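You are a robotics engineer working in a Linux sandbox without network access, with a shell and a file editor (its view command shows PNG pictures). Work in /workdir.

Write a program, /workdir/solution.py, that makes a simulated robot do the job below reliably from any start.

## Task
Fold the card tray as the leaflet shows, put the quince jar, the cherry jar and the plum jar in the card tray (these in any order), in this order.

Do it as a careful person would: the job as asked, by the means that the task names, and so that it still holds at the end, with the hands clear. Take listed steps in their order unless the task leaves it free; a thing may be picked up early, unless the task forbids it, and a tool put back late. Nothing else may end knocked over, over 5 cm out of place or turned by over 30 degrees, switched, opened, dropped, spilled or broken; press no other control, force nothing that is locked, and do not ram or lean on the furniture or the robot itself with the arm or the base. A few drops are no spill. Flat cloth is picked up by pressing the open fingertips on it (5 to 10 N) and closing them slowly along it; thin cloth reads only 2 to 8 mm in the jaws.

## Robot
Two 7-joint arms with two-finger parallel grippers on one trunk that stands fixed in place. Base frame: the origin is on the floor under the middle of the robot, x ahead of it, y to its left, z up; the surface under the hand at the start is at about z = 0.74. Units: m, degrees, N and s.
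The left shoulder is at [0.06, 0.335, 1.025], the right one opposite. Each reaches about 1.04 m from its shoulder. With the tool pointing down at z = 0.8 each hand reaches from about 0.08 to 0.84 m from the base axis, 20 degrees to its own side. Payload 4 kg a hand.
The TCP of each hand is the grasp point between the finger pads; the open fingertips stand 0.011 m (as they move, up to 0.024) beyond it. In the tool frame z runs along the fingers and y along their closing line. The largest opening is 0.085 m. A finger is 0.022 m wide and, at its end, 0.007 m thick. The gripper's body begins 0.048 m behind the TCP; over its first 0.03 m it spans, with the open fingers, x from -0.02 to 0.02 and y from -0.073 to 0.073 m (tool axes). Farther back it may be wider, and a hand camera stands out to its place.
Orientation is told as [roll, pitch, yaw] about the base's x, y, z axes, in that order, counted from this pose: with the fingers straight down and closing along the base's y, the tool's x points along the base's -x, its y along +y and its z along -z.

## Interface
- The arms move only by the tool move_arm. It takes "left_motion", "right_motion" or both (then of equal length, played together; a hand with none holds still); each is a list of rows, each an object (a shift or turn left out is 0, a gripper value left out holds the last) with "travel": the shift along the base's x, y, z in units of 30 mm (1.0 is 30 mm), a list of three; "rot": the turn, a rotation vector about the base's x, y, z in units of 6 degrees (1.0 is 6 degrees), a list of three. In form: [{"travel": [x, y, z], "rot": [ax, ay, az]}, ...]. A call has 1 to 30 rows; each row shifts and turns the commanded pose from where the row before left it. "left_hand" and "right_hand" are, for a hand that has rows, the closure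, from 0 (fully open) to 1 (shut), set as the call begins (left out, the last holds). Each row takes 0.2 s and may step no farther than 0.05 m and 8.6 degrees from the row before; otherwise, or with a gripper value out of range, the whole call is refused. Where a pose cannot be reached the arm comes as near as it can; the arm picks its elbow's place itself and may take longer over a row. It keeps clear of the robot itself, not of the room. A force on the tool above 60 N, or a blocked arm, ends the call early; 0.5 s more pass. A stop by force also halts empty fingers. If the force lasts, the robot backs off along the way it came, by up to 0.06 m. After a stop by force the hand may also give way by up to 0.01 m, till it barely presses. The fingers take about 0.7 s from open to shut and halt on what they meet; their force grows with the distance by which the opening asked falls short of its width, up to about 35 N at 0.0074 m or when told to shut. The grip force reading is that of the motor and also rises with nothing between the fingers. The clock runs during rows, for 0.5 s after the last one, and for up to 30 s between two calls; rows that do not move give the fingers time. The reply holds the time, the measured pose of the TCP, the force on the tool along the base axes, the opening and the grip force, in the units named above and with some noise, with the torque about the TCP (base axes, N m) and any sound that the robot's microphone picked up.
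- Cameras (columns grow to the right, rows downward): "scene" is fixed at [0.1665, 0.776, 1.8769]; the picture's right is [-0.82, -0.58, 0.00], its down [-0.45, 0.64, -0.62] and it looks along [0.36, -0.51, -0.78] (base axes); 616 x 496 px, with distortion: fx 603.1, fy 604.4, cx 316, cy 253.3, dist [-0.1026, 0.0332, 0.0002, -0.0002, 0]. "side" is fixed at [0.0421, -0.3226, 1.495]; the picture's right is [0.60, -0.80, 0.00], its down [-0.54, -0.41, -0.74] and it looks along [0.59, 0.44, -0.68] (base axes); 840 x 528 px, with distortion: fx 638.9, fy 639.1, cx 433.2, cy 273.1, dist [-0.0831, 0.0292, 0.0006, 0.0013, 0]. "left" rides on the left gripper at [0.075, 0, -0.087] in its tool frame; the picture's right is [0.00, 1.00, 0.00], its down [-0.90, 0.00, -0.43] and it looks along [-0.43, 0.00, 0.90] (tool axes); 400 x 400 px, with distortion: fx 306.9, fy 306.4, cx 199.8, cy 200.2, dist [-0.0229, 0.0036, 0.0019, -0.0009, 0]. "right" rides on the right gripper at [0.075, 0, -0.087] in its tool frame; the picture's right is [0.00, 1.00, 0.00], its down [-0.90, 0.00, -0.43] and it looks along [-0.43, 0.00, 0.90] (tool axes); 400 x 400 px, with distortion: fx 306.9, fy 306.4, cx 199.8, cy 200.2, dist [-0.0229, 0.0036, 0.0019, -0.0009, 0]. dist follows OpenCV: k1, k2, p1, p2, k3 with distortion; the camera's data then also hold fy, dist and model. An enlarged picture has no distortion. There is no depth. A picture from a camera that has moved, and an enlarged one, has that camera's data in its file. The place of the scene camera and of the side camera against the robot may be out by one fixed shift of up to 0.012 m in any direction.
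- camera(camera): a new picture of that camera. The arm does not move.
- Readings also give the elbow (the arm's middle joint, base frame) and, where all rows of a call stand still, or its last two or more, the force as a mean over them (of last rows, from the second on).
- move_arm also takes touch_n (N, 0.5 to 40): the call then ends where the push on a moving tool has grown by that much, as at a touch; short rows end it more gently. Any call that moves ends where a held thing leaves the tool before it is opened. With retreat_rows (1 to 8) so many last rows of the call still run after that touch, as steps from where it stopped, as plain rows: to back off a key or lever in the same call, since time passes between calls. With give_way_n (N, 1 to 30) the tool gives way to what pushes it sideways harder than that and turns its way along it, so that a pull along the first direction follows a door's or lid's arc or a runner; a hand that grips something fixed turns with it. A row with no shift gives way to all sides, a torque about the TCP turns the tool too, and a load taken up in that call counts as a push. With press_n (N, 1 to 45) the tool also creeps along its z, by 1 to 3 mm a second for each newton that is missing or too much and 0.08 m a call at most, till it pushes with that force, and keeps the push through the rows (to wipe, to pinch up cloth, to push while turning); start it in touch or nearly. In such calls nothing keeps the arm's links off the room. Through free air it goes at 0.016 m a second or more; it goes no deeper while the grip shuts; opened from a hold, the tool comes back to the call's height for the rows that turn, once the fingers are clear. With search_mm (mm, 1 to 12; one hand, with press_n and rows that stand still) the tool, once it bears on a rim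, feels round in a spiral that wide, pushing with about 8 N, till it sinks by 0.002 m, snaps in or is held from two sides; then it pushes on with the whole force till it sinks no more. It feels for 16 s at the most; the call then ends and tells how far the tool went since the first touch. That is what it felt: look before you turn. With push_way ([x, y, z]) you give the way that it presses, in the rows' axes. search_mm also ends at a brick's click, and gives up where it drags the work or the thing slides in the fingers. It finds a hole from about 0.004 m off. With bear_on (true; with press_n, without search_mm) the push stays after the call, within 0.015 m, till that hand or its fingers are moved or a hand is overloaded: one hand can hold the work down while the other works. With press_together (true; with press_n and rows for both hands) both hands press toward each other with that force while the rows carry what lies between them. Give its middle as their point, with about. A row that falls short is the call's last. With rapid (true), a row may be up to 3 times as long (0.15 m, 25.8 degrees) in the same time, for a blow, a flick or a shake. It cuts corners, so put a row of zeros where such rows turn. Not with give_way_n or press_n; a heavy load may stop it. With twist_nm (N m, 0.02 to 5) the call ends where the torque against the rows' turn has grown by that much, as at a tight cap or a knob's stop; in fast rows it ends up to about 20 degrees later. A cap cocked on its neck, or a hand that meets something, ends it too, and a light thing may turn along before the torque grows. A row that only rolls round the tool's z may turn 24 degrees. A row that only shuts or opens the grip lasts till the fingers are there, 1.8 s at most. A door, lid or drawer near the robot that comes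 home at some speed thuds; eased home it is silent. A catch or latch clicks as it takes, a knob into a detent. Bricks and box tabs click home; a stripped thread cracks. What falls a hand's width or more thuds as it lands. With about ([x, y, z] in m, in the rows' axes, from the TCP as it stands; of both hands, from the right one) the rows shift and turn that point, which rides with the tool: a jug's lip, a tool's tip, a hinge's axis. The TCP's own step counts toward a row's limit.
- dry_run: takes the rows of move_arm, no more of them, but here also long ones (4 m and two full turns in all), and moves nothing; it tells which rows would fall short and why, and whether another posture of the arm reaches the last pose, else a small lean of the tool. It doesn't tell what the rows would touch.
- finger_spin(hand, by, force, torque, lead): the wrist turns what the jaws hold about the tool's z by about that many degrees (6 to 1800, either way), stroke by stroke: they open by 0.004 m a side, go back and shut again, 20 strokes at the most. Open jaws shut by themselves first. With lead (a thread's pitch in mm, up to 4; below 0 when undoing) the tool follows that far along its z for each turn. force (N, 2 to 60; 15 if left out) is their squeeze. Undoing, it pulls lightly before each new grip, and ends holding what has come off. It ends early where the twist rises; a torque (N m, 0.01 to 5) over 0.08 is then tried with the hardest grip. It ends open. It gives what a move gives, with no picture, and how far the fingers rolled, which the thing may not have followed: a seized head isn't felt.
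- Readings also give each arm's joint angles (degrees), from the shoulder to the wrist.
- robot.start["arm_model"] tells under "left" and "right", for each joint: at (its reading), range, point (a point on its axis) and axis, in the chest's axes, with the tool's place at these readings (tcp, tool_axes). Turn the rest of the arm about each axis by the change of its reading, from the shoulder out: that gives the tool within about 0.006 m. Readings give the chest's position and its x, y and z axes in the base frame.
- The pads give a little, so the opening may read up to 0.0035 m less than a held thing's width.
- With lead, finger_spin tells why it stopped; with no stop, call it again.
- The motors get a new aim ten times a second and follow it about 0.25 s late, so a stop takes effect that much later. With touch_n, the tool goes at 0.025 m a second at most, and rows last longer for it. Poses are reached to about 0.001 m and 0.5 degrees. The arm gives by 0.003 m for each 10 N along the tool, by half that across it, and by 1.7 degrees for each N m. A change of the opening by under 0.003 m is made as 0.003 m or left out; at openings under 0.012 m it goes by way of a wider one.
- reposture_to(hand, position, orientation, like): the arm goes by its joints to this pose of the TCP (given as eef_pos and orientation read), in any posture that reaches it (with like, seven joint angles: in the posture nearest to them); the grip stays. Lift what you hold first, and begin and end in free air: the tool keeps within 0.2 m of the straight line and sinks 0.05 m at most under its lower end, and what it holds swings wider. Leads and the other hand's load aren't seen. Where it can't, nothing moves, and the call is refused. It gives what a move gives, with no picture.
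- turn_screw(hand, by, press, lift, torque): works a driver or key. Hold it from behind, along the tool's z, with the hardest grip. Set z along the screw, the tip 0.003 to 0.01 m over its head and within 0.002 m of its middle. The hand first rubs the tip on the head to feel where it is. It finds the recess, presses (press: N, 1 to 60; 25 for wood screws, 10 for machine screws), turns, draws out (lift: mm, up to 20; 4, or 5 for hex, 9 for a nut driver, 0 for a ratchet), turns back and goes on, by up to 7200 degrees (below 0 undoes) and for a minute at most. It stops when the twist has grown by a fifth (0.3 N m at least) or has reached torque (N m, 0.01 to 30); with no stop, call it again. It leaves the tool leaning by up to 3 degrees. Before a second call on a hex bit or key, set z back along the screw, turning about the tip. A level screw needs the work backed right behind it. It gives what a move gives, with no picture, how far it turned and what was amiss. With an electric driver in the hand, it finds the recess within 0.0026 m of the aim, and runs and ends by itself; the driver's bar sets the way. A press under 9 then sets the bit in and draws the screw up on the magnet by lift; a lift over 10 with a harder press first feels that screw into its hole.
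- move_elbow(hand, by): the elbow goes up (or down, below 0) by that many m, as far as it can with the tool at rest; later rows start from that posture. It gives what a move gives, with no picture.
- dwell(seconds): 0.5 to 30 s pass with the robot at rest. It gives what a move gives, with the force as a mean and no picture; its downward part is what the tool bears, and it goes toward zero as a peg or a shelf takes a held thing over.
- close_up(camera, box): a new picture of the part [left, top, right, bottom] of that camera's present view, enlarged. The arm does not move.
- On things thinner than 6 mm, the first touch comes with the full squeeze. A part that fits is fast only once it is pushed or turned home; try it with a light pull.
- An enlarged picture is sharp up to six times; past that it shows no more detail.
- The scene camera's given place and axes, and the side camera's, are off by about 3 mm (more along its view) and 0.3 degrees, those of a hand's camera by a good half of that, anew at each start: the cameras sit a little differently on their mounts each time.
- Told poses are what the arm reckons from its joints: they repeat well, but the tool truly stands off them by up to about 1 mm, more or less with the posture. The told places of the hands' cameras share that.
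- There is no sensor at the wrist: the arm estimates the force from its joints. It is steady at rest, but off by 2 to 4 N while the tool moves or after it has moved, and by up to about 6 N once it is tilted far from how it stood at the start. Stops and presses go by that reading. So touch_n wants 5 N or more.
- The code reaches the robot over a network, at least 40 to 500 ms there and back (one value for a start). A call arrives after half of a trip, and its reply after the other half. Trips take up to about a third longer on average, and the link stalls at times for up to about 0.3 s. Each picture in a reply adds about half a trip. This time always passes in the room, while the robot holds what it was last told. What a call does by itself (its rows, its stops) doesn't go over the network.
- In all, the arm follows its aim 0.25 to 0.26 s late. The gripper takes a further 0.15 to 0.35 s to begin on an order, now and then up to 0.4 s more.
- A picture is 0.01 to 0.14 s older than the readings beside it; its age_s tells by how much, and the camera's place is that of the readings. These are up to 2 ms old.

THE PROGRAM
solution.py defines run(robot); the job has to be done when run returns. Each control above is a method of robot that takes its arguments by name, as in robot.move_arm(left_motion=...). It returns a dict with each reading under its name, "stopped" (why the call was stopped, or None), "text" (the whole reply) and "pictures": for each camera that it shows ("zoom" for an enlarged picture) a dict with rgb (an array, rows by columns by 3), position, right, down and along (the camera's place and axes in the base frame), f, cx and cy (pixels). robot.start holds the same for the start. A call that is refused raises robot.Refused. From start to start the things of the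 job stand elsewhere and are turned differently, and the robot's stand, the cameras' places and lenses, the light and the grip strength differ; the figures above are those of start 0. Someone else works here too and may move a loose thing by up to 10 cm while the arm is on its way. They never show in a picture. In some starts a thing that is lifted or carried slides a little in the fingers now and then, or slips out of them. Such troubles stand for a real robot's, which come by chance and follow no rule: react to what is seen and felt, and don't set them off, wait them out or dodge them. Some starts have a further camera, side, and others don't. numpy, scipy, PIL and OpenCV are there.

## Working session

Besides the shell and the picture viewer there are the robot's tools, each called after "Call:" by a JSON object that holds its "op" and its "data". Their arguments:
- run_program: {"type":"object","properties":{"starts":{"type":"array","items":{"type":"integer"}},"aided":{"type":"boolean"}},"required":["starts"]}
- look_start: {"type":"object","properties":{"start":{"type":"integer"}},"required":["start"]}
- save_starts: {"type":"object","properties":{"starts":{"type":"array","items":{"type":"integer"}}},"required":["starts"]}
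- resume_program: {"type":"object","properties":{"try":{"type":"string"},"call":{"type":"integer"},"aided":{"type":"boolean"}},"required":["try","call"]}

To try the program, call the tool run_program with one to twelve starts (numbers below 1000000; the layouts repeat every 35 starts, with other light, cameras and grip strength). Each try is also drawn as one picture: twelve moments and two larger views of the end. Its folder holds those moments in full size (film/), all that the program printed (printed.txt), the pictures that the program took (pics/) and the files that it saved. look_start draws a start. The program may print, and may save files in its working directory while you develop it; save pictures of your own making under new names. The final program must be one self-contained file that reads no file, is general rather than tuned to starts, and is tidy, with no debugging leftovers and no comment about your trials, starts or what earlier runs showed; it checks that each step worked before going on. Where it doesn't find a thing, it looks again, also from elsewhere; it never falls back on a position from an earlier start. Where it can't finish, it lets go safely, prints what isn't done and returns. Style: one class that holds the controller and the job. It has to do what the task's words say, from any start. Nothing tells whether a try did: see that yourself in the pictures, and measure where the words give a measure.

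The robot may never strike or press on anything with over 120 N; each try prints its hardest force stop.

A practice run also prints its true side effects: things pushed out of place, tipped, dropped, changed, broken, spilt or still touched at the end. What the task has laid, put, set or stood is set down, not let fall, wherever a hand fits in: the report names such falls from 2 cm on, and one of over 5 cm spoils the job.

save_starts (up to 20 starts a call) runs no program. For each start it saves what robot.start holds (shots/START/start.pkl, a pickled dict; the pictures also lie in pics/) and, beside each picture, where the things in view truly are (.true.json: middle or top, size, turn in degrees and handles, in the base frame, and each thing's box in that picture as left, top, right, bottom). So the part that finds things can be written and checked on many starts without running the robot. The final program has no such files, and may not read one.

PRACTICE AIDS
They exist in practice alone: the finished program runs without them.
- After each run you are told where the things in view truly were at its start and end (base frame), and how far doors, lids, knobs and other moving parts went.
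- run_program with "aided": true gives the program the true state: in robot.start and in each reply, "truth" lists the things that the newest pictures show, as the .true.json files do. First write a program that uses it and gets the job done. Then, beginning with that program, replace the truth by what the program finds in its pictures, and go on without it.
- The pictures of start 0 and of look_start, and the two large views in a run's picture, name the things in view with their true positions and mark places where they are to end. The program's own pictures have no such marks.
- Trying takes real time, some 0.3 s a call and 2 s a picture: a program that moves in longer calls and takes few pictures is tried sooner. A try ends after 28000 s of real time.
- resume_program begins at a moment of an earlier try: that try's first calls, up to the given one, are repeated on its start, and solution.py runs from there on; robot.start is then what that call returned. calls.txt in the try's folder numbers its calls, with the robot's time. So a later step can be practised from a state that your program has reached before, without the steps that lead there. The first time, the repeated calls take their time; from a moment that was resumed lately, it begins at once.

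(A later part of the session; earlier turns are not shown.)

```bash
cd /workdir; cat src/00_head.py src/20_arms.py src/40_fold.py
```

```text
"""Fold a roll-end card tray from its flat blank and stand three jars in it.

Lengths are millimetres and angles degrees. Places are given in the base frame's x and y, with
heights counted from the table. The tray's own axes run across it (away from the robot) and
along it; each hand works at the end on its own side. "near" and "far" are -1 and 1 across.

The card springs back, so each crease is bent well past square while the other hand holds the
blank down. A jointed model of the blank, fitted to the hand cameras' pictures, tells where the
blank lies and how far each crease stands.
"""
import re
from collections import Counter

import cv2
import numpy as np
from scipy import ndimage
from scipy.spatial.transform import Rotation

SIDE = {"left": 1, "right": -1}
OTHER = {"left": "right", "right": "left"}
NEAR, FAR = -1, 1
TABLE_TOP = np.array([0.0, 0.0, 740.0])

TOOL_DOWN = np.diag([-1.0, 1.0, -1.0])
FULL_OPEN, NARROW_OPEN = 85.0, 66.0
WRIST_TO_TIP = 335.0
WRIST_REACH = 712.0
EASY_POSTURE = [-10, 28, -45, 82, 20, 80, 100]
JOINT_STIFFNESS = np.array([1500, 1000, 900, 1600, 400, 400, 1500])
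HAND_OUTLINE = np.array([(x, side * y, z) for side in (1, -1) for x, y, z in
                         ((11, 52, 0), (-11, 52, 0), (0, 73, -70), (-53, 25, -110), (97, 25, -110), (-35, 35, -230))])

CARD = 2.8
WALL_CREASE, WALL_HEIGHT, EAR_CREASE = 66.5, 63.5, 120.0
OUTER_CREASE, TOP_CREASE, INNER_CREASE, FLAP_END = 123.3, 186.3, 193.1, 254.0
CREASES = ("wall", "ear", "outer", "top", "inner")
EAR_OUTLINE = [(127.7, 120), (126.3, 155), (112, 181.5), (69.7, 181.5), (69.7, 120)]
# The outer, top and inner creases of a rolled end: shut, or sprung open by more or less.
ROLLED_SHAPES = [(90.0, 90.0, 90.0), (88.0, 58.0, 85.0), (48.0, 48.0, 66.0), (48.0, 48.0, 46.0), (48.0, 48.0, 26.0)]
WORK_FROM_EDGE, WORK_ASIDE = 116.0, 70.0

JAR_RADIUS, JAR_HEIGHT, LID_RADIUS, GRIP_HEIGHT = 27.0, 72.0, 24.0, 48.0
JAR_PITCH = 70.0
JARS = ("quince", "cherry", "plum")
# A lying jar from above, as bands of (weight of strong colour, span toward the lid, span from the axis).
LYING_PATTERN = [(1.0, (27.5, 35.5), (0, 22)), (0.8, (-28, 19), (0, 21)), (-0.9, (21.5, 25.5), (10, 26)),
                 (-0.5, (-36, 40), (26, 33)), (-0.3, (39, 46), (0, 26)), (-0.3, (-42, -34), (0, 26))]

MAP_CELL = 2.0
MAP = np.stack(np.meshgrid(np.arange(200, 1000, MAP_CELL), np.arange(-800, 800, MAP_CELL), indexing="ij"), -1)


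def turn(axis, angle):
    return Rotation.from_euler(axis, angle, degrees=True).as_matrix()


def cos_sin(angle):
    return np.cos(np.radians(angle)), np.sin(np.radians(angle))


class TrayJob:
    def __init__(self, robot):
        self.robot = robot
        self.reply = robot.start
        self.aim = {hand: self.pose(hand) for hand in SIDE}
        self.clicks = 0
        self.holds = {}
        self.held_at = None
        self.carrying = None
        self.taken_from = None
        self.table_colour = {}
        self.panels = self.blank_panels()
        self.state = {name: 0.0 for panel in self.panels for _, _, name in panel["hinges"]}
        self.state.update({name: 0.0 for name in ("x", "y", "yaw")})
        self.state.update({("mount", hand, index): 0.0 for hand in SIDE for index in range(6)})
        self.jars = {}
        self.fallen = set()
        self.loaded_jars = set()
        self.locked = set()
        self.tries = Counter()
        self.allowed_misfit = 0.02
        self.lost = True
        self.calibrated = False
        self.table_edge = None
        self.clearance = None
        self.bare = None

    # ------------------------------------------------------------------ arms

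    def pose(self, hand):
        """The measured TCP pose as (position, rotation)."""
        angles = self.reply[hand + "_orientation"]
        return np.array(self.reply[hand + "_eef_pos"]) * 1000 - TABLE_TOP, turn("xyz", angles) @ TOOL_DOWN

    def opening(self, hand):
        return self.reply[hand + "_grip_width"] * 1000

    def force(self, hand):
        return np.array(self.reply[hand + "_contact_force"])

    @staticmethod
    def finger_length(width):
        """How far the fingertips stand beyond the TCP at this opening."""
        return np.interp(width, [0, 20, 40, 60, 75, 85], [24.7, 24.4, 22.7, 19.2, 15.2, 11.7])

    def fingertip(self, hand):
        position, rotation = self.pose(hand)
        return position + rotation[:, 2] * self.finger_length(self.opening(hand))

    def tip_at(self, point, rotation, width=0.0, offset=0.0):
        """The TCP pose that puts the fingertips, or a point offset along their closing line, there."""
        return np.asarray(point) - rotation @ [0, offset, self.finger_length(width)], rotation

    def loaded(self, hand, pose, push, width=0.0):
        """The pose to command so that the yielding arm stands at this pose while it pushes so."""
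        model = self.robot.start["arm_model"][hand]
        changes = np.radians(np.array(self.reply[hand + "_joint angles"]) - model["at"])
        spin, shift, points, axes = np.eye(3), np.zeros(3), [], []
        for point, axis, change in zip(np.array(model["point"]), np.array(model["axis"]), changes):
            points.append(spin @ point + shift)
            axes.append(spin @ axis)
            joint = Rotation.from_rotvec(axis * change).as_matrix()
            spin, shift = spin @ joint, shift + spin @ (point - joint @ point)
        arms = spin @ model["tcp"] + shift - np.array(points)
        jacobian = np.vstack([np.cross(axes, arms).T, np.transpose(axes)])
        position, rotation = pose
        along, force = rotation[:, 2], -np.asarray(push, float)
        torque = np.cross(along * self.finger_length(width) / 1000, force)
        give = jacobian @ (jacobian.T @ np.r_[force, torque] / JOINT_STIFFNESS)
        sag = give[:3] * 1000 + 0.11 * force + 0.15 * along * (along @ force)
        return position - sag, Rotation.from_rotvec(-give[3:] - 0.008 * torque).as_matrix() @ rotation

    @staticmethod
    def subdivide(start, waypoints, step):
        """Poses from start through the waypoints, close enough together to be one row each."""
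        route = []
        for goal in waypoints:
            shift = goal[0] - start[0]
            spin = Rotation.from_matrix(goal[1] @ start[1].T).as_rotvec()
            count = int(np.ceil(max(np.linalg.norm(shift) / step, np.degrees(np.linalg.norm(spin)) / 8, 1)))
            for part in np.arange(1, count + 1) / count:
                route.append((start[0] + shift * part, Rotation.from_rotvec(spin * part).as_matrix() @ start[1]))
            start = goal
        return route

    def listen(self, reply):
        """Count the clicks of tabs going home that this reply tells of."""
        self.clicks += " ".join(re.findall(r"heard:.*", reply["text"])).count("click")
        return reply

    def send(self, routes, widths, touch):
        """One move_arm call along these routes; returns why it stopped, if it did."""
        call = {} if touch is None else {"touch_n": touch}
        for hand, route in routes.items():
            rows = []
            for position, rotation in route:
                spin = Rotation.from_matrix(rotation @ self.aim[hand][1].T).as_rotvec()
                rows.append({"travel": ((position - self.aim[hand][0]) / 30).tolist(),
                             "rot": (np.degrees(spin) / 6).tolist()})
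                self.aim[hand] = position, rotation
            call[hand + "_motion"] = rows
            if hand in widths:
                call[hand + "_hand"] = float(np.clip(1 - widths[hand] / FULL_OPEN, 0, 1))
        self.reply = self.listen(self.robot.move_arm(**call))
        if self.reply["stopped"]:
            self.settle(*SIDE)
        for hand in routes:
            if hand + " hand out of reach" in self.reply["text"]:
                self.settle(hand)
                raise RuntimeError(f"the {hand} hand fell short of a pose")
        return self.reply["stopped"]

    def move(self, paths, step=40.0, widths=None, pause=0, touch=None):
        """Lead the hands through their waypoints together; True if a touch ended the move.

        A stop lets both arms go slack. Where it only means that springy card has left the
        fingers, the move goes on and the other hand takes up its hold again.
        """
        widths = widths or {}
        paths = {**{hand: [self.aim[hand]] for hand in widths}, **paths}
        before = dict(self.aim)
        routes = {hand: self.subdivide(self.aim[hand], path, step) for hand, path in paths.items()}
        length = max(map(len, routes.values())) + pause
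        routes = {hand: route + route[-1:] * (length - len(route)) for hand, route in routes.items()}
        for _ in range(length + 5):
            stop = self.send({hand: route[:30] for hand, route in routes.items()}, widths, touch)
            if not stop:
                routes = {hand: route[30:] for hand, route in routes.items()}
                if not any(routes.values()):
                    return False
            elif "left the tool" in stop and not self.carrying:
                row = re.search(r"row (\d+)", stop)
                done = min(int(row.group(1)) if row else 30, max(map(len, routes.values()))) - 1
                rest = {hand: routes[hand][done:] if hand in routes else [before[hand]] for hand in SIDE}
                routes = {hand: self.subdivide(self.aim[hand], path, 45) for hand, path in rest.items()}
                length = max(map(len, routes.values())) + 1
                routes = {hand: route + route[-1:] * (length - len(route)) for hand, route in routes.items()}
            elif touch is not None and "as much as was asked" in stop:
                return True
            else:
                raise RuntimeError("a move was stopped: " + stop)
        raise RuntimeError("a move kept being stopped")

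    def go(self, hand, *waypoints, step=40.0, width=None, pause=0, touch=None):
        widths = None if width is None else {hand: width}
        return self.move({hand: list(waypoints)} if waypoints else {}, step, widths, pause, touch)

    def take_posture(self):
        """Bring both arms, elbows out, to the posture in which the wrists have most room to turn."""
        for hand in sorted(SIDE, key=lambda hand: SIDE[hand] * self.aim[hand][0][1]):
            position, rotation = self.upright(hand, 470, SIDE[hand] * 280, 280, 45)
            self.rise(hand, height=240)
            self.reply = self.robot.reposture_to(hand=hand, position=((position + TABLE_TOP) / 1000).tolist(),
                                                 orientation=[0, 0, SIDE[hand] * 45], like=EASY_POSTURE)
            self.settle(hand)

    def settle(self, *hands):
        """Take the measured poses of hands that bear no load as the commanded ones."""
        for hand in hands:
            self.aim[hand] = self.pose(hand)

    # ------------------------------------------------------------------ working on the tray

    def tool(self, hand, across, along, height, lean=0.0, yaw=0.0, width=0.0, offset=0.0):
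        """The pose with the fingertips at this place of the tray; the wrist leans to the hand's end."""
        side, axes = SIDE[hand], turn("z", self.state["yaw"])
        point = axes @ [across, side * along, height] + [self.state["x"], self.state["y"], 0]
        return self.tip_at(point, axes @ turn("x", -side * lean) @ turn("z", side * yaw) @ TOOL_DOWN, width, side * offset)

    def pushing(self, hand, pose, across=0.0, along=0.0, down=0.0, width=0.0):
        """The command for pushing from this pose with a force given in the tray's axes."""
        return self.loaded(hand, pose, turn("z", self.state["yaw"]) @ [across, SIDE[hand] * along, -down], width)

    def expect(self, **angles):
        """Note the angles at which all creases of these kinds should now stand."""
        self.state.update({name: float(angles[name[0]]) for name in self.state if name[0] in angles})

    def rise(self, *hands, height=150.0):
        """Let go of any hold slowly and lift these hands straight up, clear of tray and jars."""
        for hand in hands:
            if hand in self.holds:
                position, rotation = self.holds.pop(hand)
                self.go(hand, (position, rotation), (position + [0, 0, 25], rotation), step=5)
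            position, rotation = self.aim[hand]
            missing = height - (position + rotation[:, 2] * self.finger_length(0))[2]
            if missing > 1:
                self.go(hand, (position + [0, 0, missing], rotation), step=30)

    def stand_by(self, hand):
        self.rise(hand)
        self.go(hand, self.overhead(hand, -40, 220, 170), width=0)

    def descend(self, hand, *waypoints, touch=14):
        """Lower a hand through what should be free air, feeling for anything that is there after all."""
        if self.go(hand, *waypoints, step=8, touch=touch):
            raise RuntimeError(f"something is in the way of the {hand} hand")

    def hold(self, hand, across, along, lean, height=CARD, force=35.0):
        """Pin the card to the table with the shut fingers."""
        def spot(above):
            return self.tool(hand, across, along, height + above + 7 * cos_sin(lean)[1], lean)

        self.rise(hand)
        self.go(hand, spot(140 - height), spot(90 - height), width=0)
        self.settle(hand)
        self.descend(hand, spot(8), touch=10)
        self.holds[hand], self.held_at = spot(0), self.frame()
        self.go(hand, spot(0), self.pushing(hand, spot(0), down=force), step=5, pause=1)
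        if self.force(hand)[2] < force / 2:
            raise RuntimeError("the hand that is to hold the card has not met it")

    def hold_floor(self, hand):
        """Hold the tray by its floor, so that the other hand can work at its own end."""
        if hand not in self.holds:
            self.stand_by(OTHER[hand])
            self.hold(hand, 0, 35, 10)

    def work_frame(self):
        """Where the blank is folded: square to the table's edge, and within reach of both hands."""
        return np.array([self.table_edge + WORK_FROM_EDGE, WORK_ASIDE, 0.0])

    def notch(self, hand, frame, gap=0.0):
        """Where this hand's fingertips fit into a corner between end flap and ear; the two lie diagonally."""
        across = SIDE[hand] * np.copysign(63.7 + 12.7 + gap, self.state["yaw"])
        return turn("z", frame[2])[:2, :2] @ [across, SIDE[hand] * (181.5 + 12.7 + gap)] + frame[:2]

    def slide_blank(self):
        """Catch the flat blank by two opposite corners and slide it to where it is folded."""
        start, goal = self.frame(), self.work_frame()

        def corners(share, height, gap, down=0.0):
            frame = start + (goal - start) * share
            return {hand: self.loaded(hand, self.upright(hand, *self.notch(hand, frame, gap), height, 45 + side * frame[2]),
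                                      (0, 0, -down)) for hand, side in SIDE.items()}

        def follow(stations, **options):
            return self.move({hand: [station[hand] for station in stations] for hand in SIDE}, **options)

        self.rise(*SIDE)
        follow([corners(0, 150, 6), corners(0, 90, 6)], widths=dict.fromkeys(SIDE, 0))
        self.settle(*SIDE)
        if self.misfit([self.without_jars(self.snap(hand)) for hand in SIDE]) > 0.03:
            raise RuntimeError("the blank has been moved")
        if follow([corners(0, 8, 6)], step=8, touch=12):
            raise RuntimeError("something is in the way of the hands that are to slide the blank")
        follow([corners(0, 0, 6, 2), corners(0, 0, 1, 2)], step=4, pause=1)
        count = int(max(np.linalg.norm((goal - start)[:2]) / 8, abs(start[2]) / 2, 2))
        follow([corners(share, 0, 1, 2) for share in np.linspace(0, 1, count)], step=14, pause=1)
        follow([corners(1, 1, 5), corners(1, 15, 6)], step=5)
        self.state.update(zip(("x", "y", "yaw"), goal))
        self.rise(*SIDE)

    def break_wall_crease(self, hand, wall):
        """Give a flat long wall its first bend: pin it, and lever the rest of the blank up by its other edge.

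        The finger gets its purchase where that edge overhangs the table, or already stands up.
        """
        helper, side = OTHER[hand], -wall
        self.stand_by(hand)
        self.hold(helper, 100 if wall == FAR else -86, 25, 30)
        self.look(hand)
        c, s = cos_sin(max(self.state["wall", side], 0))
        run, lift = 2 * WALL_CREASE + WALL_HEIGHT * c, WALL_HEIGHT * s
        radius, rest = np.hypot(run, lift), np.degrees(np.arctan2(lift, run))
        depth, squeeze = (14, 12) if side == NEAR else (lift - 1.5, 8)

        def finger(distance, height):
            return self.tool(hand, side * (distance - WALL_CREASE + 11), 20, height)

        def arc(angle, force=squeeze, gap=0.0):
            c, s = cos_sin(angle + rest)
            raising = 2.2 * min(1, angle / 15)
            pose = finger((radius - 0.5 + gap) * c, radius * s - depth)
            return self.pushing(hand, pose, wall * (force * c + raising * s), 0, force * s - raising * c)

        self.go(hand, finger(run - 20, 130), finger(run + 7, lift + 40), finger(run + 7, lift + 15))
        if self.go(hand, finger(run + 7, lift - depth), step=5, touch=14):
            raise RuntimeError("the finger did not get past the blank's edge")
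        brace = self.pushing(helper, self.holds[helper], side * squeeze * 0.4, 0, 35)
        self.move({hand: [arc(0)], helper: [brace]}, step=4, pause=1)
        self.go(hand, *map(arc, np.r_[np.linspace(0, 15, 11), np.linspace(17, 48, 14), np.linspace(48, 20, 15)]), step=10)
        self.move({hand: [arc(20, 0, gap=15)], helper: [self.pushing(helper, self.holds[helper], down=20)]}, step=5)
        self.go(hand, finger(run + 5, 115), finger(run - 30, 150))
        self.rise(helper)
        self.stand_by(helper)
        self.state["wall", wall] = 20.0
        self.look(hand, {("wall", wall): (0, 50), ("wall", side): (0, 60)})

    def raise_wall(self, hand, wall):
        """Push a long wall up and far over, so that it springs back to about upright."""
        rest, most = self.state["wall", wall], 133

        def finger(distance, height, along=20):
            return self.tool(hand, wall * (WALL_CREASE + distance + 11), along, height)

        def push(angle, share=1.0):
            c, s = cos_sin(angle)
            if angle < 90:
                pose = finger(WALL_HEIGHT * c + 1.5 * s, max(4, WALL_HEIGHT * s - 13))
                return self.pushing(hand, pose, -wall * share * 390 / (WALL_HEIGHT * s + 20 * c))
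            return self.pushing(hand, finger(50 * c + 1.5 * s, 1.5 + 50 * s), -wall * 7 * s * share, 0, -7 * c * share)

        c, s = cos_sin(rest)
        outside = WALL_HEIGHT * c + 10
        self.go(hand, finger(outside, 130, 140), finger(outside, 130), finger(outside, max(4, WALL_HEIGHT * s - 13)))
        self.go(hand, *map(push, np.arange(rest, most + 1, (most - rest) / 20)), step=8, pause=16)
        self.go(hand, *(push(angle, (angle - 85) / (most - 85)) for angle in np.linspace(most, 85, 9)),
                finger(14, 52), finger(28, 52), step=6)
        self.go(hand, finger(32, 130), finger(32, 130, 140))
        self.state["wall", wall] = 73.0

    def fold_ear(self, hand, wall):
        """Sweep an ear round with the side of the shut fingers, far past square."""
        def sweep(angle, height=35.0, gap=0.0):
            c, s = cos_sin(angle)
            across = WALL_CREASE - 44 * s + (1.5 + gap) * c + 11 * np.clip(4 * c, -1, 1)
            along = EAR_CREASE + 44 * c + (1.5 + gap) * s + 12.5 * np.clip(4 * s, -1, 1)
            return self.tool(hand, wall * across, along, height)

        rest = max(self.state["ear", hand, wall] - 10, 0)
        gap = 12 + 30 * cos_sin(min(self.state["wall", wall], 90))[0]
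        self.go(hand, sweep(rest, 130, gap), sweep(rest, 90, gap))
        self.descend(hand, sweep(rest, gap=gap))
        self.go(hand, *map(sweep, np.linspace(rest, 142, 18)), step=10, pause=18)
        self.go(hand, *map(sweep, np.linspace(142, 80, 10)), sweep(75, gap=5), sweep(65, gap=12), step=6)
        self.go(hand, sweep(65, 130, 12))
        self.state["ear", hand, wall] = 74.0

    def curl_flap(self, hand):
        """Bend the flat end flap's last panel up by its tab, so that a finger fits under it."""
        def finger(along, height):
            return self.tool(hand, 34, along + 7, height)

        def arc(angle, force=12.0, down=0.0, gap=0.0):
            c, s = cos_sin(angle)
            raising = 2.2 * min(1, angle / 30)
            pose = finger(190 + (66.5 + gap) * c, (66.5 + gap) * s)
            return self.pushing(hand, pose, 0, -force * c - raising * s, force * s - raising * c + down)

        self.go(hand, finger(268, 130), finger(267, 90))
        self.descend(hand, finger(265, 10))
        self.go(hand, self.pushing(hand, finger(261, 0), down=3), arc(0, down=3), step=4, pause=2)
        self.go(hand, *map(arc, np.linspace(0, 60, 15)), step=7, pause=10)
        self.go(hand, arc(60, 3), arc(40, 0, gap=3), arc(30, 0, gap=20), step=8)
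        self.state["inner", hand] = 25.0
        self.look(hand, {("inner", hand): (0, 60)})

    def finger_edge(self, hand, along, height, lean=0.0):
        """The pose with the inner edge of the shut fingertips at this place over the tray's axis."""
        return self.tool(hand, 0, along, height, lean, offset=-7)

    def behind_flap(self, hand, angle, radius=None, lean=None, gap=0.0):
        """The pose with the fingertips behind the end flap, at this bearing from its root."""
        radius = np.interp(angle, [5, 45, 110], [111, 105, 102]) if radius is None else radius
        lean = np.interp(angle, [40, 110], [35, 5]) if lean is None else lean
        c, s = cos_sin(angle)
        return self.finger_edge(hand, OUTER_CREASE + radius * c + gap, CARD / 2 + radius * s, lean)

    def get_behind_flap(self, hand):
        """Come in low from outside, under the flap's curled end; returns the bearing reached."""
        bearing = max(self.state["outer", hand] - 15, 5)
        along = OUTER_CREASE + 111 * cos_sin(bearing)[0] + 26
        height = CARD / 2 + 111 * cos_sin(bearing)[1]
        self.go(hand, self.finger_edge(hand, along + 5, 150, 20), self.finger_edge(hand, along + 5, max(height + 25, 85), 35))
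        self.descend(hand, self.finger_edge(hand, along + 5, height + 25, 35), self.finger_edge(hand, along, height, 35))
        self.go(hand, self.behind_flap(hand, bearing), step=7)
        return bearing

    def raise_flap(self, hand):
        """Swing the end flap up against the ears; it springs back to about half way."""
        bearing = self.get_behind_flap(hand)
        self.go(hand, *(self.behind_flap(hand, angle) for angle in np.linspace(bearing, 116, 20)), step=12, pause=15)
        self.go(hand, *(self.behind_flap(hand, angle) for angle in np.linspace(116, 60, 11)),
                self.behind_flap(hand, 55, gap=25), step=12)
        self.state["outer", hand] = 48.0
        self.look(hand, {("outer", hand): (0, 80), ("inner", hand): (0, 60)})

    def draw_walls_in(self, hand):
        """Press on both ears at this end and draw them together, till the long walls stand just short of upright.

        Leaning out, the walls would lift their ears under an end's top strip; leaning in, they would
        bar its way. The press stays light, since open fingers curl inward under more.
        """
        def on_ears(along, height, width=FULL_OPEN):
            return self.tool(hand, 0, along, height, yaw=90, width=width)

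        grip = np.clip(60 + 1.6 * ((self.state["wall", NEAR] + self.state["wall", FAR]) / 2 - 72), 54, 76)
        self.rise(hand, height=170)
        self.go(hand, on_ears(100, 170), on_ears(100, 90), width=FULL_OPEN)
        self.settle(hand)
        self.go(hand, on_ears(131, 82), step=15)
        self.go(hand, self.pushing(hand, on_ears(131, 67), down=8, width=FULL_OPEN),
                self.pushing(hand, on_ears(121, 67), along=-2, down=10, width=FULL_OPEN), step=4)
        for width, height in np.linspace((FULL_OPEN, 67), (grip, 61.5), 3)[1:]:
            self.go(hand, self.pushing(hand, on_ears(121, height, width), down=12, width=width), width=width, pause=2)
        self.holds[hand], self.held_at = on_ears(121, 63, grip), self.frame()
        self.expect(wall=89, ear=87)

    def leave_ears(self, hand):
        position, rotation = self.holds.pop(hand)
        self.go(hand, (position, rotation), (position + [0, 0, 12], rotation), step=4)
        self.go(hand, self.tool(hand, 0, 95, 90, yaw=90), self.tool(hand, 0, 95, 170, yaw=90), step=20)

    def break_top_crease(self, hand):
        """Stand the flap up against the ears and bend its narrow top strip over them."""
        bearing = self.get_behind_flap(hand)
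        self.go(hand, *(self.behind_flap(hand, angle) for angle in np.linspace(bearing, 90, 11)), step=15)
        self.go(hand, self.behind_flap(hand, 88, 92, 10), self.behind_flap(hand, 86, 80, 5),
                self.behind_flap(hand, 93, 80, 0), step=6, pause=1)
        for angle in np.linspace(15, 62, 5):
            (c, s), force = cos_sin(angle), min(8, angle / 4)
            pose = self.finger_edge(hand, 122.2 - 17.5 * s, 64.4 + 17.5 * c)
            self.go(hand, self.pushing(hand, pose, 0, -force * c, force * s), step=3)
        for along, height, inward, down in ((109, 70, 5, 12), (108, 68, 4, 15), (108, 66.5, 3, 18), (108, 65.8, 1, 24)):
            pose = self.pushing(hand, self.finger_edge(hand, along, height), 0, -inward, down)
            self.go(hand, pose, step=3, pause=15 * (down > 20))
        self.go(hand, *(self.finger_edge(hand, *place) for place in ((108, 68), (112, 74), (135, 78), (175, 75), (190, 110))),
                step=6)
        self.state.update({("outer", hand): 50.0, ("top", hand): 55.0, ("inner", hand): 27.0})
        self.look(hand, {("outer", hand): (20, 80), ("inner", hand): (0, 80)})

    def roll_end(self, hand):
        """Take the flap between the fingers and pinch it shut low down, so that its tabs reach their slots.

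        The outer pad goes a little past the wall's place, which is sure to bring the wall home against the ears.
        True if the end is then seen to stay shut.
        """
        def outer_pad(along, height, lean=0.0, width=54.0):
            return self.tool(hand, 0, along, height, lean, width=width, offset=width / 2)

        self.go(hand, outer_pad(205, 150, 30), outer_pad(205, 95, 30), width=54, pause=2)
        sweep = (182, 68, 30), (168, 48, 30), (152, 51, 30), (138, 53, 30), (123, 54, 30), (121.5, 51, 20), (121.5, 45, 0)
        self.go(hand, *(outer_pad(*place) for place in sweep), step=8)
        for width, height in ((51, 30), (45, 22), (38, 15), (30, 10), (24, 9), (19, 9), (15, 9), (11, 9), (8, 9)):
            lean = -4 * (width < 35)
            self.go(hand, outer_pad(122.5 - 38 * cos_sin(lean)[1], height, lean, width), width=width, step=3, pause=2)
        for width, height in ((14, 9), (26, 9), (50, 12), (66, 16), (82, 22)):
            self.go(hand, outer_pad(124.5 + 0.2 * width, height, 0, width), width=width, pause=2)
        self.go(hand, outer_pad(141, 150, 0, 82), step=15)
        self.look(hand, {("outer", hand): (30, 90)})
        return self.state["outer", hand] > 84 and self.state["top", hand] + self.state["inner", hand] > 150

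    def press_end(self, hand):
        """Press on a rolled end, which drives its tabs home, and keep holding the tray there."""
        self.hold(hand, 0, 119, 0, height=66, force=28)
```

```bash
cd /workdir; cat src/50_jars.py src/60_job.py
```

```text
    # ------------------------------------------------------------------ jars

    def spare_reach(self, hand, tcp, rotation):
        """How much farther the arm could stretch in this pose."""
        shoulder = (np.array(self.robot.start["arm_model"][hand]["point"][1]) + self.reply["chest position"]) * 1000
        wrist = tcp - rotation[:, 2] * (WRIST_TO_TIP - self.finger_length(0))
        return WRIST_REACH - np.linalg.norm(wrist + TABLE_TOP - shoulder, axis=-1)

    def gap_at(self, places, name, side_of):
        """How far these places are from the other jars and from the locked tray's walls.

        Behind a wall, as seen from the place side_of, the gap counts as negative.
        """
        gaps = self.outside(places) * np.sign(self.outside(side_of)) if self.locked else np.full(places.shape[:-1], np.inf)
        for other, there in self.jars.items():
            if other != name:
                gaps = np.minimum(gaps, np.linalg.norm(places - there, axis=-1) - JAR_RADIUS - 15 * (other in self.fallen))
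        return gaps

    def grasp_margin(self, hand, name, tcp, rotation, width=FULL_OPEN):
        """The least room, to things around and to the end of the arm's reach, for taking a jar so."""
        outline = tcp + HAND_OUTLINE @ rotation.T
        low = outline[outline[:, 2] < JAR_HEIGHT + 10, :2]
        return min(self.room_at(outline).min() - 10, self.gap_at(low, name, tcp[:2]).min() - 5 + (FULL_OPEN - width) / 2,
                   self.spare_reach(hand, tcp, rotation), self.spare_reach(hand, tcp - 100 * rotation[:, 2], rotation))

    def choose_grasp(self, hand, name, height=GRIP_HEIGHT, yaws=(60, 90, 30, 10, 120, 150)):
        """The tool's turn for taking a jar: upright if that fits, else leaning toward the robot."""
        tcp, choices = np.r_[self.jars[name], height], []
        for lean in (0, 12, 24, 34):
            for yaw in yaws:
                rotation = turn("z", SIDE[hand] * yaw) @ turn("y", -lean if yaw <= 90 else lean) @ TOOL_DOWN
                choices.append((min(self.grasp_margin(hand, name, tcp, rotation), 10) - 0.05 * lean, rotation))
        return max(choices, key=lambda choice: choice[0])[1]

    def hand_for(self, place):
        return "left" if place[1] > self.state["y"] / 2 else "right"

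    def in_the_way(self, places, margin=0.0):
        """Whether jars at these places would hinder the sliding or the folding of the blank."""
        start, goal = self.frame(), self.frame() if self.blank_placed() else self.work_frame()
        across, along = np.moveaxis(abs(self.in_frame(places, goal)) - margin, -1, 0)
        hinders = ((across < 68) & (along < 405)) | ((across < 200) & (along < 275))
        for frame in np.linspace(start, goal, 12):
            hinders |= self.on_blank(places, frame, JAR_RADIUS + 8 + margin)
            for hand in SIDE:
                hinders |= np.linalg.norm(places - self.notch(hand, frame), axis=-1) < 95 + margin
        return hinders

    def parking_place(self, hand, name):
        """The nearest free and handy place on the table that this jar can go to in a straight line."""
        start, places = self.jars[name], MAP[::4, ::4].reshape(-1, 2)
        tcps = np.c_[places, np.full(len(places), GRIP_HEIGHT + 100)]
        good = (ndimage.binary_erosion(self.bare, np.ones((45, 45)))[::4, ::4].ravel() & ~self.in_the_way(places, 25)
                & (self.room_at(places) > 85) & (self.spare_reach(hand, tcps, TOOL_DOWN) > 15)
                & (SIDE[hand] * (places[:, 1] - self.state["y"]) > 0))
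        places = places[good]
        if not len(places):
            raise RuntimeError(f"there is no free place for the {name} jar")
        ways = start + (places - start) * np.linspace(0, 1, 25)[:, None, None]
        costs = np.linalg.norm(places - start, axis=1) + 150 * self.blocked(name, ways)
        costs += 20 * np.maximum(min(self.room_at(start), 75) - self.room_at(ways).min(0), 0)
        costs += 1000 * (self.gap_at(places, name, places) < 78)
        return places[np.argmin(costs)]

    def blocked(self, name, ways):
        """Whether a jar has to be lifted over something on these ways from its place."""
        gaps = self.gap_at(ways, name, self.jars[name])
        return gaps.min(0) < np.minimum(gaps[0] - 3, 65)

    def near_jar(self, hand, name):
        """Lower the open hand round a jar by stages, looking at each; False if the jar has moved."""
        rotation = self.choose_grasp(hand, name)

        def above(distance):
            return np.r_[self.jars[name], GRIP_HEIGHT] - distance * rotation[:, 2], rotation

        self.rise(hand, height=130)
        cramped = self.grasp_margin(hand, name, above(0)[0], rotation) < 0
        self.go(hand, above(120), above(90), width=FULL_OPEN, pause=1)
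        self.settle(hand)
        expected = self.jars[name]
        if name not in self.note_jars([self.snap(hand)]):
            raise RuntimeError(f"the {name} jar is not where it was")
        if np.linalg.norm(self.jars[name] - expected) > 15:
            return False
        self.go(hand, above(75), above(50), width=NARROW_OPEN if cramped else FULL_OPEN)
        if not self.lid_at(hand, self.jars[name]):
            return False
        if self.go(hand, above(0), step=10, touch=12):
            raise RuntimeError(f"the fingers met something on their way to the {name} jar")
        return self.lid_at(hand, self.jars[name])

    def take_jar(self, hand, name):
        for _ in range(5):
            if self.hand_for(self.jars[name]) != hand:
                raise RuntimeError(f"the {name} jar has been moved over to the other hand's side")
            if self.near_jar(hand, name):
                break
        else:
            raise RuntimeError(f"the {name} jar does not stay in one place")
        self.grip(hand, name, 2 * JAR_RADIUS)

    def grip(self, hand, name, width):
        self.go(hand, width=0, pause=5)
        if abs(self.opening(hand) - width) > 6:
            raise RuntimeError(f"the fingers have not closed on the {name} jar")
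        self.carrying, self.taken_from = hand, self.aim[hand]
        self.loaded_jars.discard(name)

    def carry(self, hand, *waypoints, **options):
        touched = self.go(hand, *waypoints, **{"step": 20, **options})
        if self.opening(hand) < 2 * JAR_RADIUS - 10:
            raise RuntimeError("the jar has slipped out of the fingers")
        return touched

    def set_down(self, hand, height):
        """Lower the jar till it bears, as it should at this height; a touch above that has to be felt twice."""
        position, rotation = self.aim[hand]
        felt = np.inf
        for _ in range(4):
            self.carry(hand, (np.r_[position[:2], height - 8], rotation), step=4, touch=10)
            felt, last = self.pose(hand)[0][2] - height, felt
            if felt < 3 or abs(felt - last) < 3:
                break
        if felt > 30:
            raise RuntimeError("the jar met something on its way down")

    def let_go(self, hand, width=FULL_OPEN):
        self.carrying = None
        self.go(hand, width=width, pause=4)
        position, rotation = self.aim[hand]
        self.go(hand, (position - 60 * rotation[:, 2], rotation), step=12)
        self.rise(hand)

    def put_back(self, hand):
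        """Return the jar in hand to where it was taken from."""
        (position, rotation), (tcp, grasp) = self.aim[hand], self.taken_from
        height = GRIP_HEIGHT + JAR_HEIGHT + 25
        self.carry(hand, (np.r_[position[:2], height], rotation), (np.r_[tcp[:2], height], grasp))
        self.set_down(hand, tcp[2])
        self.let_go(hand)

    def shift_jar(self, hand, name, place, spin=0.0):
        """Carry the jar in hand to this place on the table, no higher than need be, and leave it there."""
        tcp, rotation = self.aim[hand]
        lift = JAR_HEIGHT + 20 if self.blocked(name, np.linspace(self.jars[name], place, 25)) else 22
        self.carry(hand, (tcp + [0, 0, lift], rotation), (np.r_[place, tcp[2] + lift], turn("z", spin) @ rotation))
        self.set_down(hand, tcp[2])
        self.let_go(hand)
        self.jars[name] = place

    def park_jar(self, name):
        """Stand a jar aside, where it is out of the way and easy to take again."""
        hand = self.hand_for(self.jars[name])
        if hand in self.holds or OTHER[hand] not in self.holds:
            self.stand_by(OTHER[hand])
        self.take_jar(hand, name)
        self.shift_jar(hand, name, self.parking_place(hand, name))
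        if name not in self.note_jars([self.snap(hand)]):
            raise RuntimeError(f"the {name} jar does not stand where it was put")

    def study_fallen(self, hand, name):
        """Look at a lying jar from right above to note its middle; returns the bearing of its lid."""
        rotation = turn("z", SIDE[hand] * 135) @ TOOL_DOWN
        self.rise(hand)
        for _ in range(4):
            expected = self.jars[name]
            self.go(hand, (np.r_[expected, 160] - 45 * rotation[:, 0], rotation), width=FULL_OPEN, pause=1)
            view = self.snap(hand)
            if name in self.note_jars([view]):
                raise RuntimeError(f"the {name} jar is standing after all")
            score, heading, self.jars[name] = self.match_fallen(view, expected)
            if score > 0.75 and np.linalg.norm(self.jars[name] - expected) < 10:
                return heading
        raise RuntimeError(f"it is not clear how the {name} jar lies")

    def take_fallen(self, hand, name, tcp, rotation, size=2 * JAR_RADIUS, width=FULL_OPEN):
        def above(distance):
            return tcp - distance * rotation[:, 2], rotation

        self.go(hand, above(150), above(75), width=width)
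        self.settle(hand)
        self.go(hand, above(0), step=8, touch=20)
        if np.linalg.norm(self.pose(hand)[0] - tcp) > 18:
            raise RuntimeError(f"the fingers met something on their way to the {name} jar")
        self.grip(hand, name, size)

    def lay_clear(self, hand, name):
        """Take a lying jar by its sides or its ends, and lay it where it can be swung upright.

        The grasp with more room comes first; if that has failed, the other one.
        """
        place, heading = self.swinging_place(hand, name), self.study_fallen(hand, name)
        grasps = []
        for quarter, size, height, widths in ((0, 2 * JAR_RADIUS, JAR_RADIUS + 4, (FULL_OPEN, NARROW_OPEN)),
                                              (90, JAR_HEIGHT, JAR_RADIUS + 14, (FULL_OPEN,))):
            yaw = (SIDE[hand] * heading + quarter + 8) % 180 - 8
            rotation, choices = self.choose_grasp(hand, name, height, [yaw]), []
            for width in widths:
                for shift in np.linspace(-1, 1, 5) * ((width - size) / 2 - 3):
                    tcp = np.r_[self.jars[name], height] + shift * rotation[:, 1]
                    merit = min(self.grasp_margin(hand, name, tcp, rotation, width), 8) + 0.1 * (width - size - abs(shift))
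                    choices.append((merit, (tcp, rotation, size, width), SIDE[hand] * (90 - quarter - yaw)))
            grasps.append(max(choices, key=lambda choice: choice[0]))
        _, grasp, spin = sorted(grasps, key=lambda choice: -choice[0])[self.tries[name] % 2]
        self.tries[name] += 1
        self.take_fallen(hand, name, *grasp)
        self.shift_jar(hand, name, place, spin)

    def swinging_place(self, hand, name):
        """A place beyond the tray's end with room for the hand to lean far to the left and to the right."""
        places = np.array([(self.table_edge + across, self.state["y"] + SIDE[hand] * along)
                           for across in range(60, 300, 10) for along in (310, 350, 390)])
        strips = places[:, None] + [(x, y) for x in (-60, 0, 60) for y in range(-160, 161, 40)]
        margins = np.minimum(self.gap_at(strips, name, strips) - 15, self.room_at(strips) - 15).min(1)
        for lean in (-45, 45):
            spare = self.spare_reach(hand, np.c_[places, np.full(len(places), 70)], turn("x", lean) @ TOOL_DOWN)
            margins = np.minimum(margins, np.minimum(spare - 25, 350 - spare))
        if margins.max() < 0:
            raise RuntimeError(f"there is no room to stand the {name} jar up")
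        return places[np.argmax(np.minimum(margins, 25) - 0.02 * np.linalg.norm(places - self.jars[name], axis=1))]

    def stand_up(self, name):
        """Lay a fallen jar clear, take it leaning toward its lid, and swing the hand as far the other way."""
        hand = self.hand_for(self.jars[name])
        self.stand_by(OTHER[hand])
        self.lay_clear(hand, name)
        heading = self.study_fallen(hand, name)
        axes = turn("z", heading)
        upright = turn("z", SIDE[hand] * (SIDE[hand] * heading % 180)) @ TOOL_DOWN
        before, after = (axes @ turn("y", lean) @ axes.T @ upright for lean in (45, -45))
        tcp = np.r_[self.jars[name], JAR_RADIUS + 3] + axes[:, 0] * (GRIP_HEIGHT - JAR_HEIGHT / 2 - 4)
        self.take_fallen(hand, name, tcp, before)
        self.carry(hand, (tcp + [0, 0, 38], before), (tcp + [0, 0, 38], after))
        self.set_down(hand, GRIP_HEIGHT - 4)
        self.let_go(hand)
        self.go(hand, self.upright(hand, *tcp[:2], 170, 90))
        if name not in self.note_jars([self.snap(hand)]):
            raise RuntimeError(f"the {name} jar does not stand where it was put")

    def outside(self, places):
        """How far these places lie outside the folded tray's walls; negative within them."""
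        return (abs(self.in_frame(places, self.frame())) - [WALL_CREASE, 118]).max(-1)

    def in_tray(self, name):
        """Whether this jar has been set down in the tray, and was last seen standing there."""
        return name in self.loaded_jars - self.fallen and self.outside(self.jars[name]) < 8 - JAR_RADIUS

    def free_berth(self, name):
        """How far along the tray this jar goes: the jars keep the order in which they stand."""
        alongs = {other: self.in_frame(place, self.frame())[1] for other, place in self.jars.items()}
        berths = [-JAR_PITCH, 0.0, JAR_PITCH]
        for other in filter(self.in_tray, self.jars):
            berths.remove(min(berths, key=lambda berth: abs(berth - alongs[other])))
        waiting = sorted((other for other in self.jars if not self.in_tray(other)), key=alongs.get)
        return berths[waiting.index(name)]

    def load_jar(self, name):
        """Lift a jar over the wall and set it down on the tray's floor.

        A jar that has fallen into the tray, or that only a leaning hand can take, is first stood aside.
        """
        hand = self.hand_for(self.jars[name])
        if self.outside(self.jars[name]) < 0 or self.choose_grasp(hand, name)[2, 2] > -0.99:
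            return self.park_jar(name)
        self.stand_by(OTHER[hand])
        berth = self.free_berth(name)

        def over_berth(height):
            return self.tool(hand, 0, SIDE[hand] * berth, GRIP_HEIGHT + height - self.finger_length(0), yaw=90)

        self.take_jar(hand, name)
        tcp, rotation = self.aim[hand]
        lift = JAR_HEIGHT + 22
        self.carry(hand, (tcp + [0, 0, lift], rotation), over_berth(lift))
        self.set_down(hand, GRIP_HEIGHT + CARD)
        self.let_go(hand, 72)
        self.loaded_jars.add(name)
        self.jars[name] = over_berth(0)[0][:2]
        if name not in self.note_jars([self.snap(hand)]) | self.look(hand):
            raise RuntimeError(f"the {name} jar does not stand where it was put")

    # ------------------------------------------------------------------ the job

    def blank_placed(self):
        if max(self.state["wall", NEAR], self.state["wall", FAR]) > 8:
            return True
        return np.all(abs(self.frame() - self.work_frame()) < [7, 15, 5])

    def place_blank(self):
        if not self.calibrated:
            self.calibrate()
        if not self.blank_placed():
            self.slide_blank()
            self.stand_by("right")
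            self.look("left")

    def raise_walls(self, hand):
        self.hold_floor(OTHER[hand])
        self.look(hand)
        for wall in (FAR, NEAR):
            if self.state["wall", wall] < 62:
                self.raise_wall(hand, wall)
        self.look(hand, {("wall", wall): (0, 100) for wall in (NEAR, FAR)})

    def fold_ears(self, hand):
        self.take_over(hand)
        for wall in (NEAR, FAR):
            if self.state["ear", hand, wall] < 60:
                self.fold_ear(hand, wall)
        self.look(hand, {("ear", hand, wall): (0, 100) for wall in (NEAR, FAR)})

    def take_over(self, hand):
        """Have the other hand hold the floor, and look where that leaves the tray."""
        if OTHER[hand] not in self.holds:
            self.hold_floor(OTHER[hand])
            self.look(hand)

    def lift_end(self, hand):
        self.take_over(hand)
        if self.state["inner", hand] < 14:
            self.curl_flap(hand)
        if self.state["inner", hand] >= 14:
            self.raise_flap(hand)

    def lock_end(self, hand):
        """Roll one end over its ears and drive its tabs into the floor."""
        helper = OTHER[hand]
        if not self.locked:
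            self.stand_by(hand)
            self.look(helper, {("wall", wall): (60, 100) for wall in (NEAR, FAR)})
            self.draw_walls_in(helper)
        elif helper not in self.holds:
            self.stand_by(hand)
            self.press_end(helper)
        if self.state["top", hand] + self.state["inner", hand] < 60:
            self.look(hand, {("outer", hand): (20, 80)})
            self.break_top_crease(hand)
        if self.roll_end(hand) or self.clicks >= 2:
            self.press_end(hand)
        if not self.locked:
            self.leave_ears(helper)

    def note_locked(self, hand):
        free = self.free_creases()
        self.locked.add(hand)
        self.state.update(dict.fromkeys(set(free) - set(self.free_creases()), 90.0))
        self.clicks = 0

    def next_step(self):
        """The first thing that is not done yet, as (what it is, method, arguments); None at the end."""
        state = self.state
        if self.lost:
            return "look the table over", self.survey, ()
        if len(self.locked) < 2:
            for name in sorted(self.jars, key=lambda name: -abs(self.jars[name][1] - state["y"])):
                if self.in_the_way(self.jars[name]) and name in self.fallen:
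                    return f"stand the {name} jar up", self.stand_up, (name,)
                if self.in_the_way(self.jars[name]):
                    return f"move the {name} jar aside", self.park_jar, (name,)
            if not (self.calibrated and self.blank_placed()):
                return "slide the blank into place", self.place_blank, ()
            for wall, word in ((FAR, "far"), (NEAR, "near")):
                if state["wall", wall] < 9:
                    return f"crease the {word} wall", self.break_wall_crease, ("left", wall)
            if min(state["wall", NEAR], state["wall", FAR]) < 62:
                return "raise the long walls", self.raise_walls, ("left",)
            for hand in ("left", "right"):
                if min(state["ear", hand, NEAR], state["ear", hand, FAR]) < 60 and state["outer", hand] < 30:
                    return f"fold the {hand} ears in", self.fold_ears, (hand,)
            for hand in ("right", "left"):
                if state["outer", hand] < 30:
                    return f"raise the {hand} end wall", self.lift_end, (hand,)
            for hand in ("left", "right"):
                if hand not in self.locked:
                    return f"roll and lock the {hand} end", self.lock_end, (hand,)
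        waiting = sorted((name for name in self.jars if not self.in_tray(name)),
                         key=lambda name: (self.outside(self.jars[name]) > 0, name not in self.fallen, abs(self.free_berth(name))))
        steps = [(f"stand the {name} jar up", self.stand_up, (name,)) if name in self.fallen else
                 (f"put the {name} jar in the tray", self.load_jar, (name,)) for name in waiting]
        steps += [(f"find the {name} jar", self.survey, ()) for name in JARS if name not in self.jars]
        return min(steps, key=lambda step: self.tries[step[0]] // 2, default=None)

    def withdraw(self):
        """Get both hands off whatever they touch, the working one first; a jar in hand is set down."""
        hand = self.carrying
        if hand and self.opening(hand) > 2 * JAR_RADIUS - 10:
            self.attempt("set the jar down", self.put_back, hand)
        self.carrying = None
        for hand in sorted(SIDE, key=lambda hand: hand in self.holds):
            if hand not in self.holds:
                self.settle(hand)
            if 2 < self.opening(hand) < FULL_OPEN - 5 and hand not in self.holds:
                self.attempt("open the fingers", self.go, hand, width=min(self.opening(hand) + 20, FULL_OPEN), pause=4)
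            self.attempt("lift a hand", self.rise, hand)
            if self.table_edge is not None:
                self.attempt("draw a hand back", self.stand_by, hand)

    def attempt(self, words, method, *arguments, **options):
        try:
            method(*arguments, **options)
        except (RuntimeError, self.robot.Refused) as trouble:
            print(f"Could not {words}: {trouble}")
            return False
        return True

    def run(self):
        while (step := self.next_step()) is not None:
            words, method, arguments = step
            self.tries[words] += 1
            if self.tries[words] > (15 if self.lost else 6):
                print("Not done, nor anything after it:", words)
                break
            if not self.attempt(words, method, *arguments):
                self.withdraw()
                self.lost = True
            if method == self.lock_end and self.clicks >= 2:
                self.note_locked(*arguments)
        self.withdraw()


def run(robot):
    TrayJob(robot).run()
```

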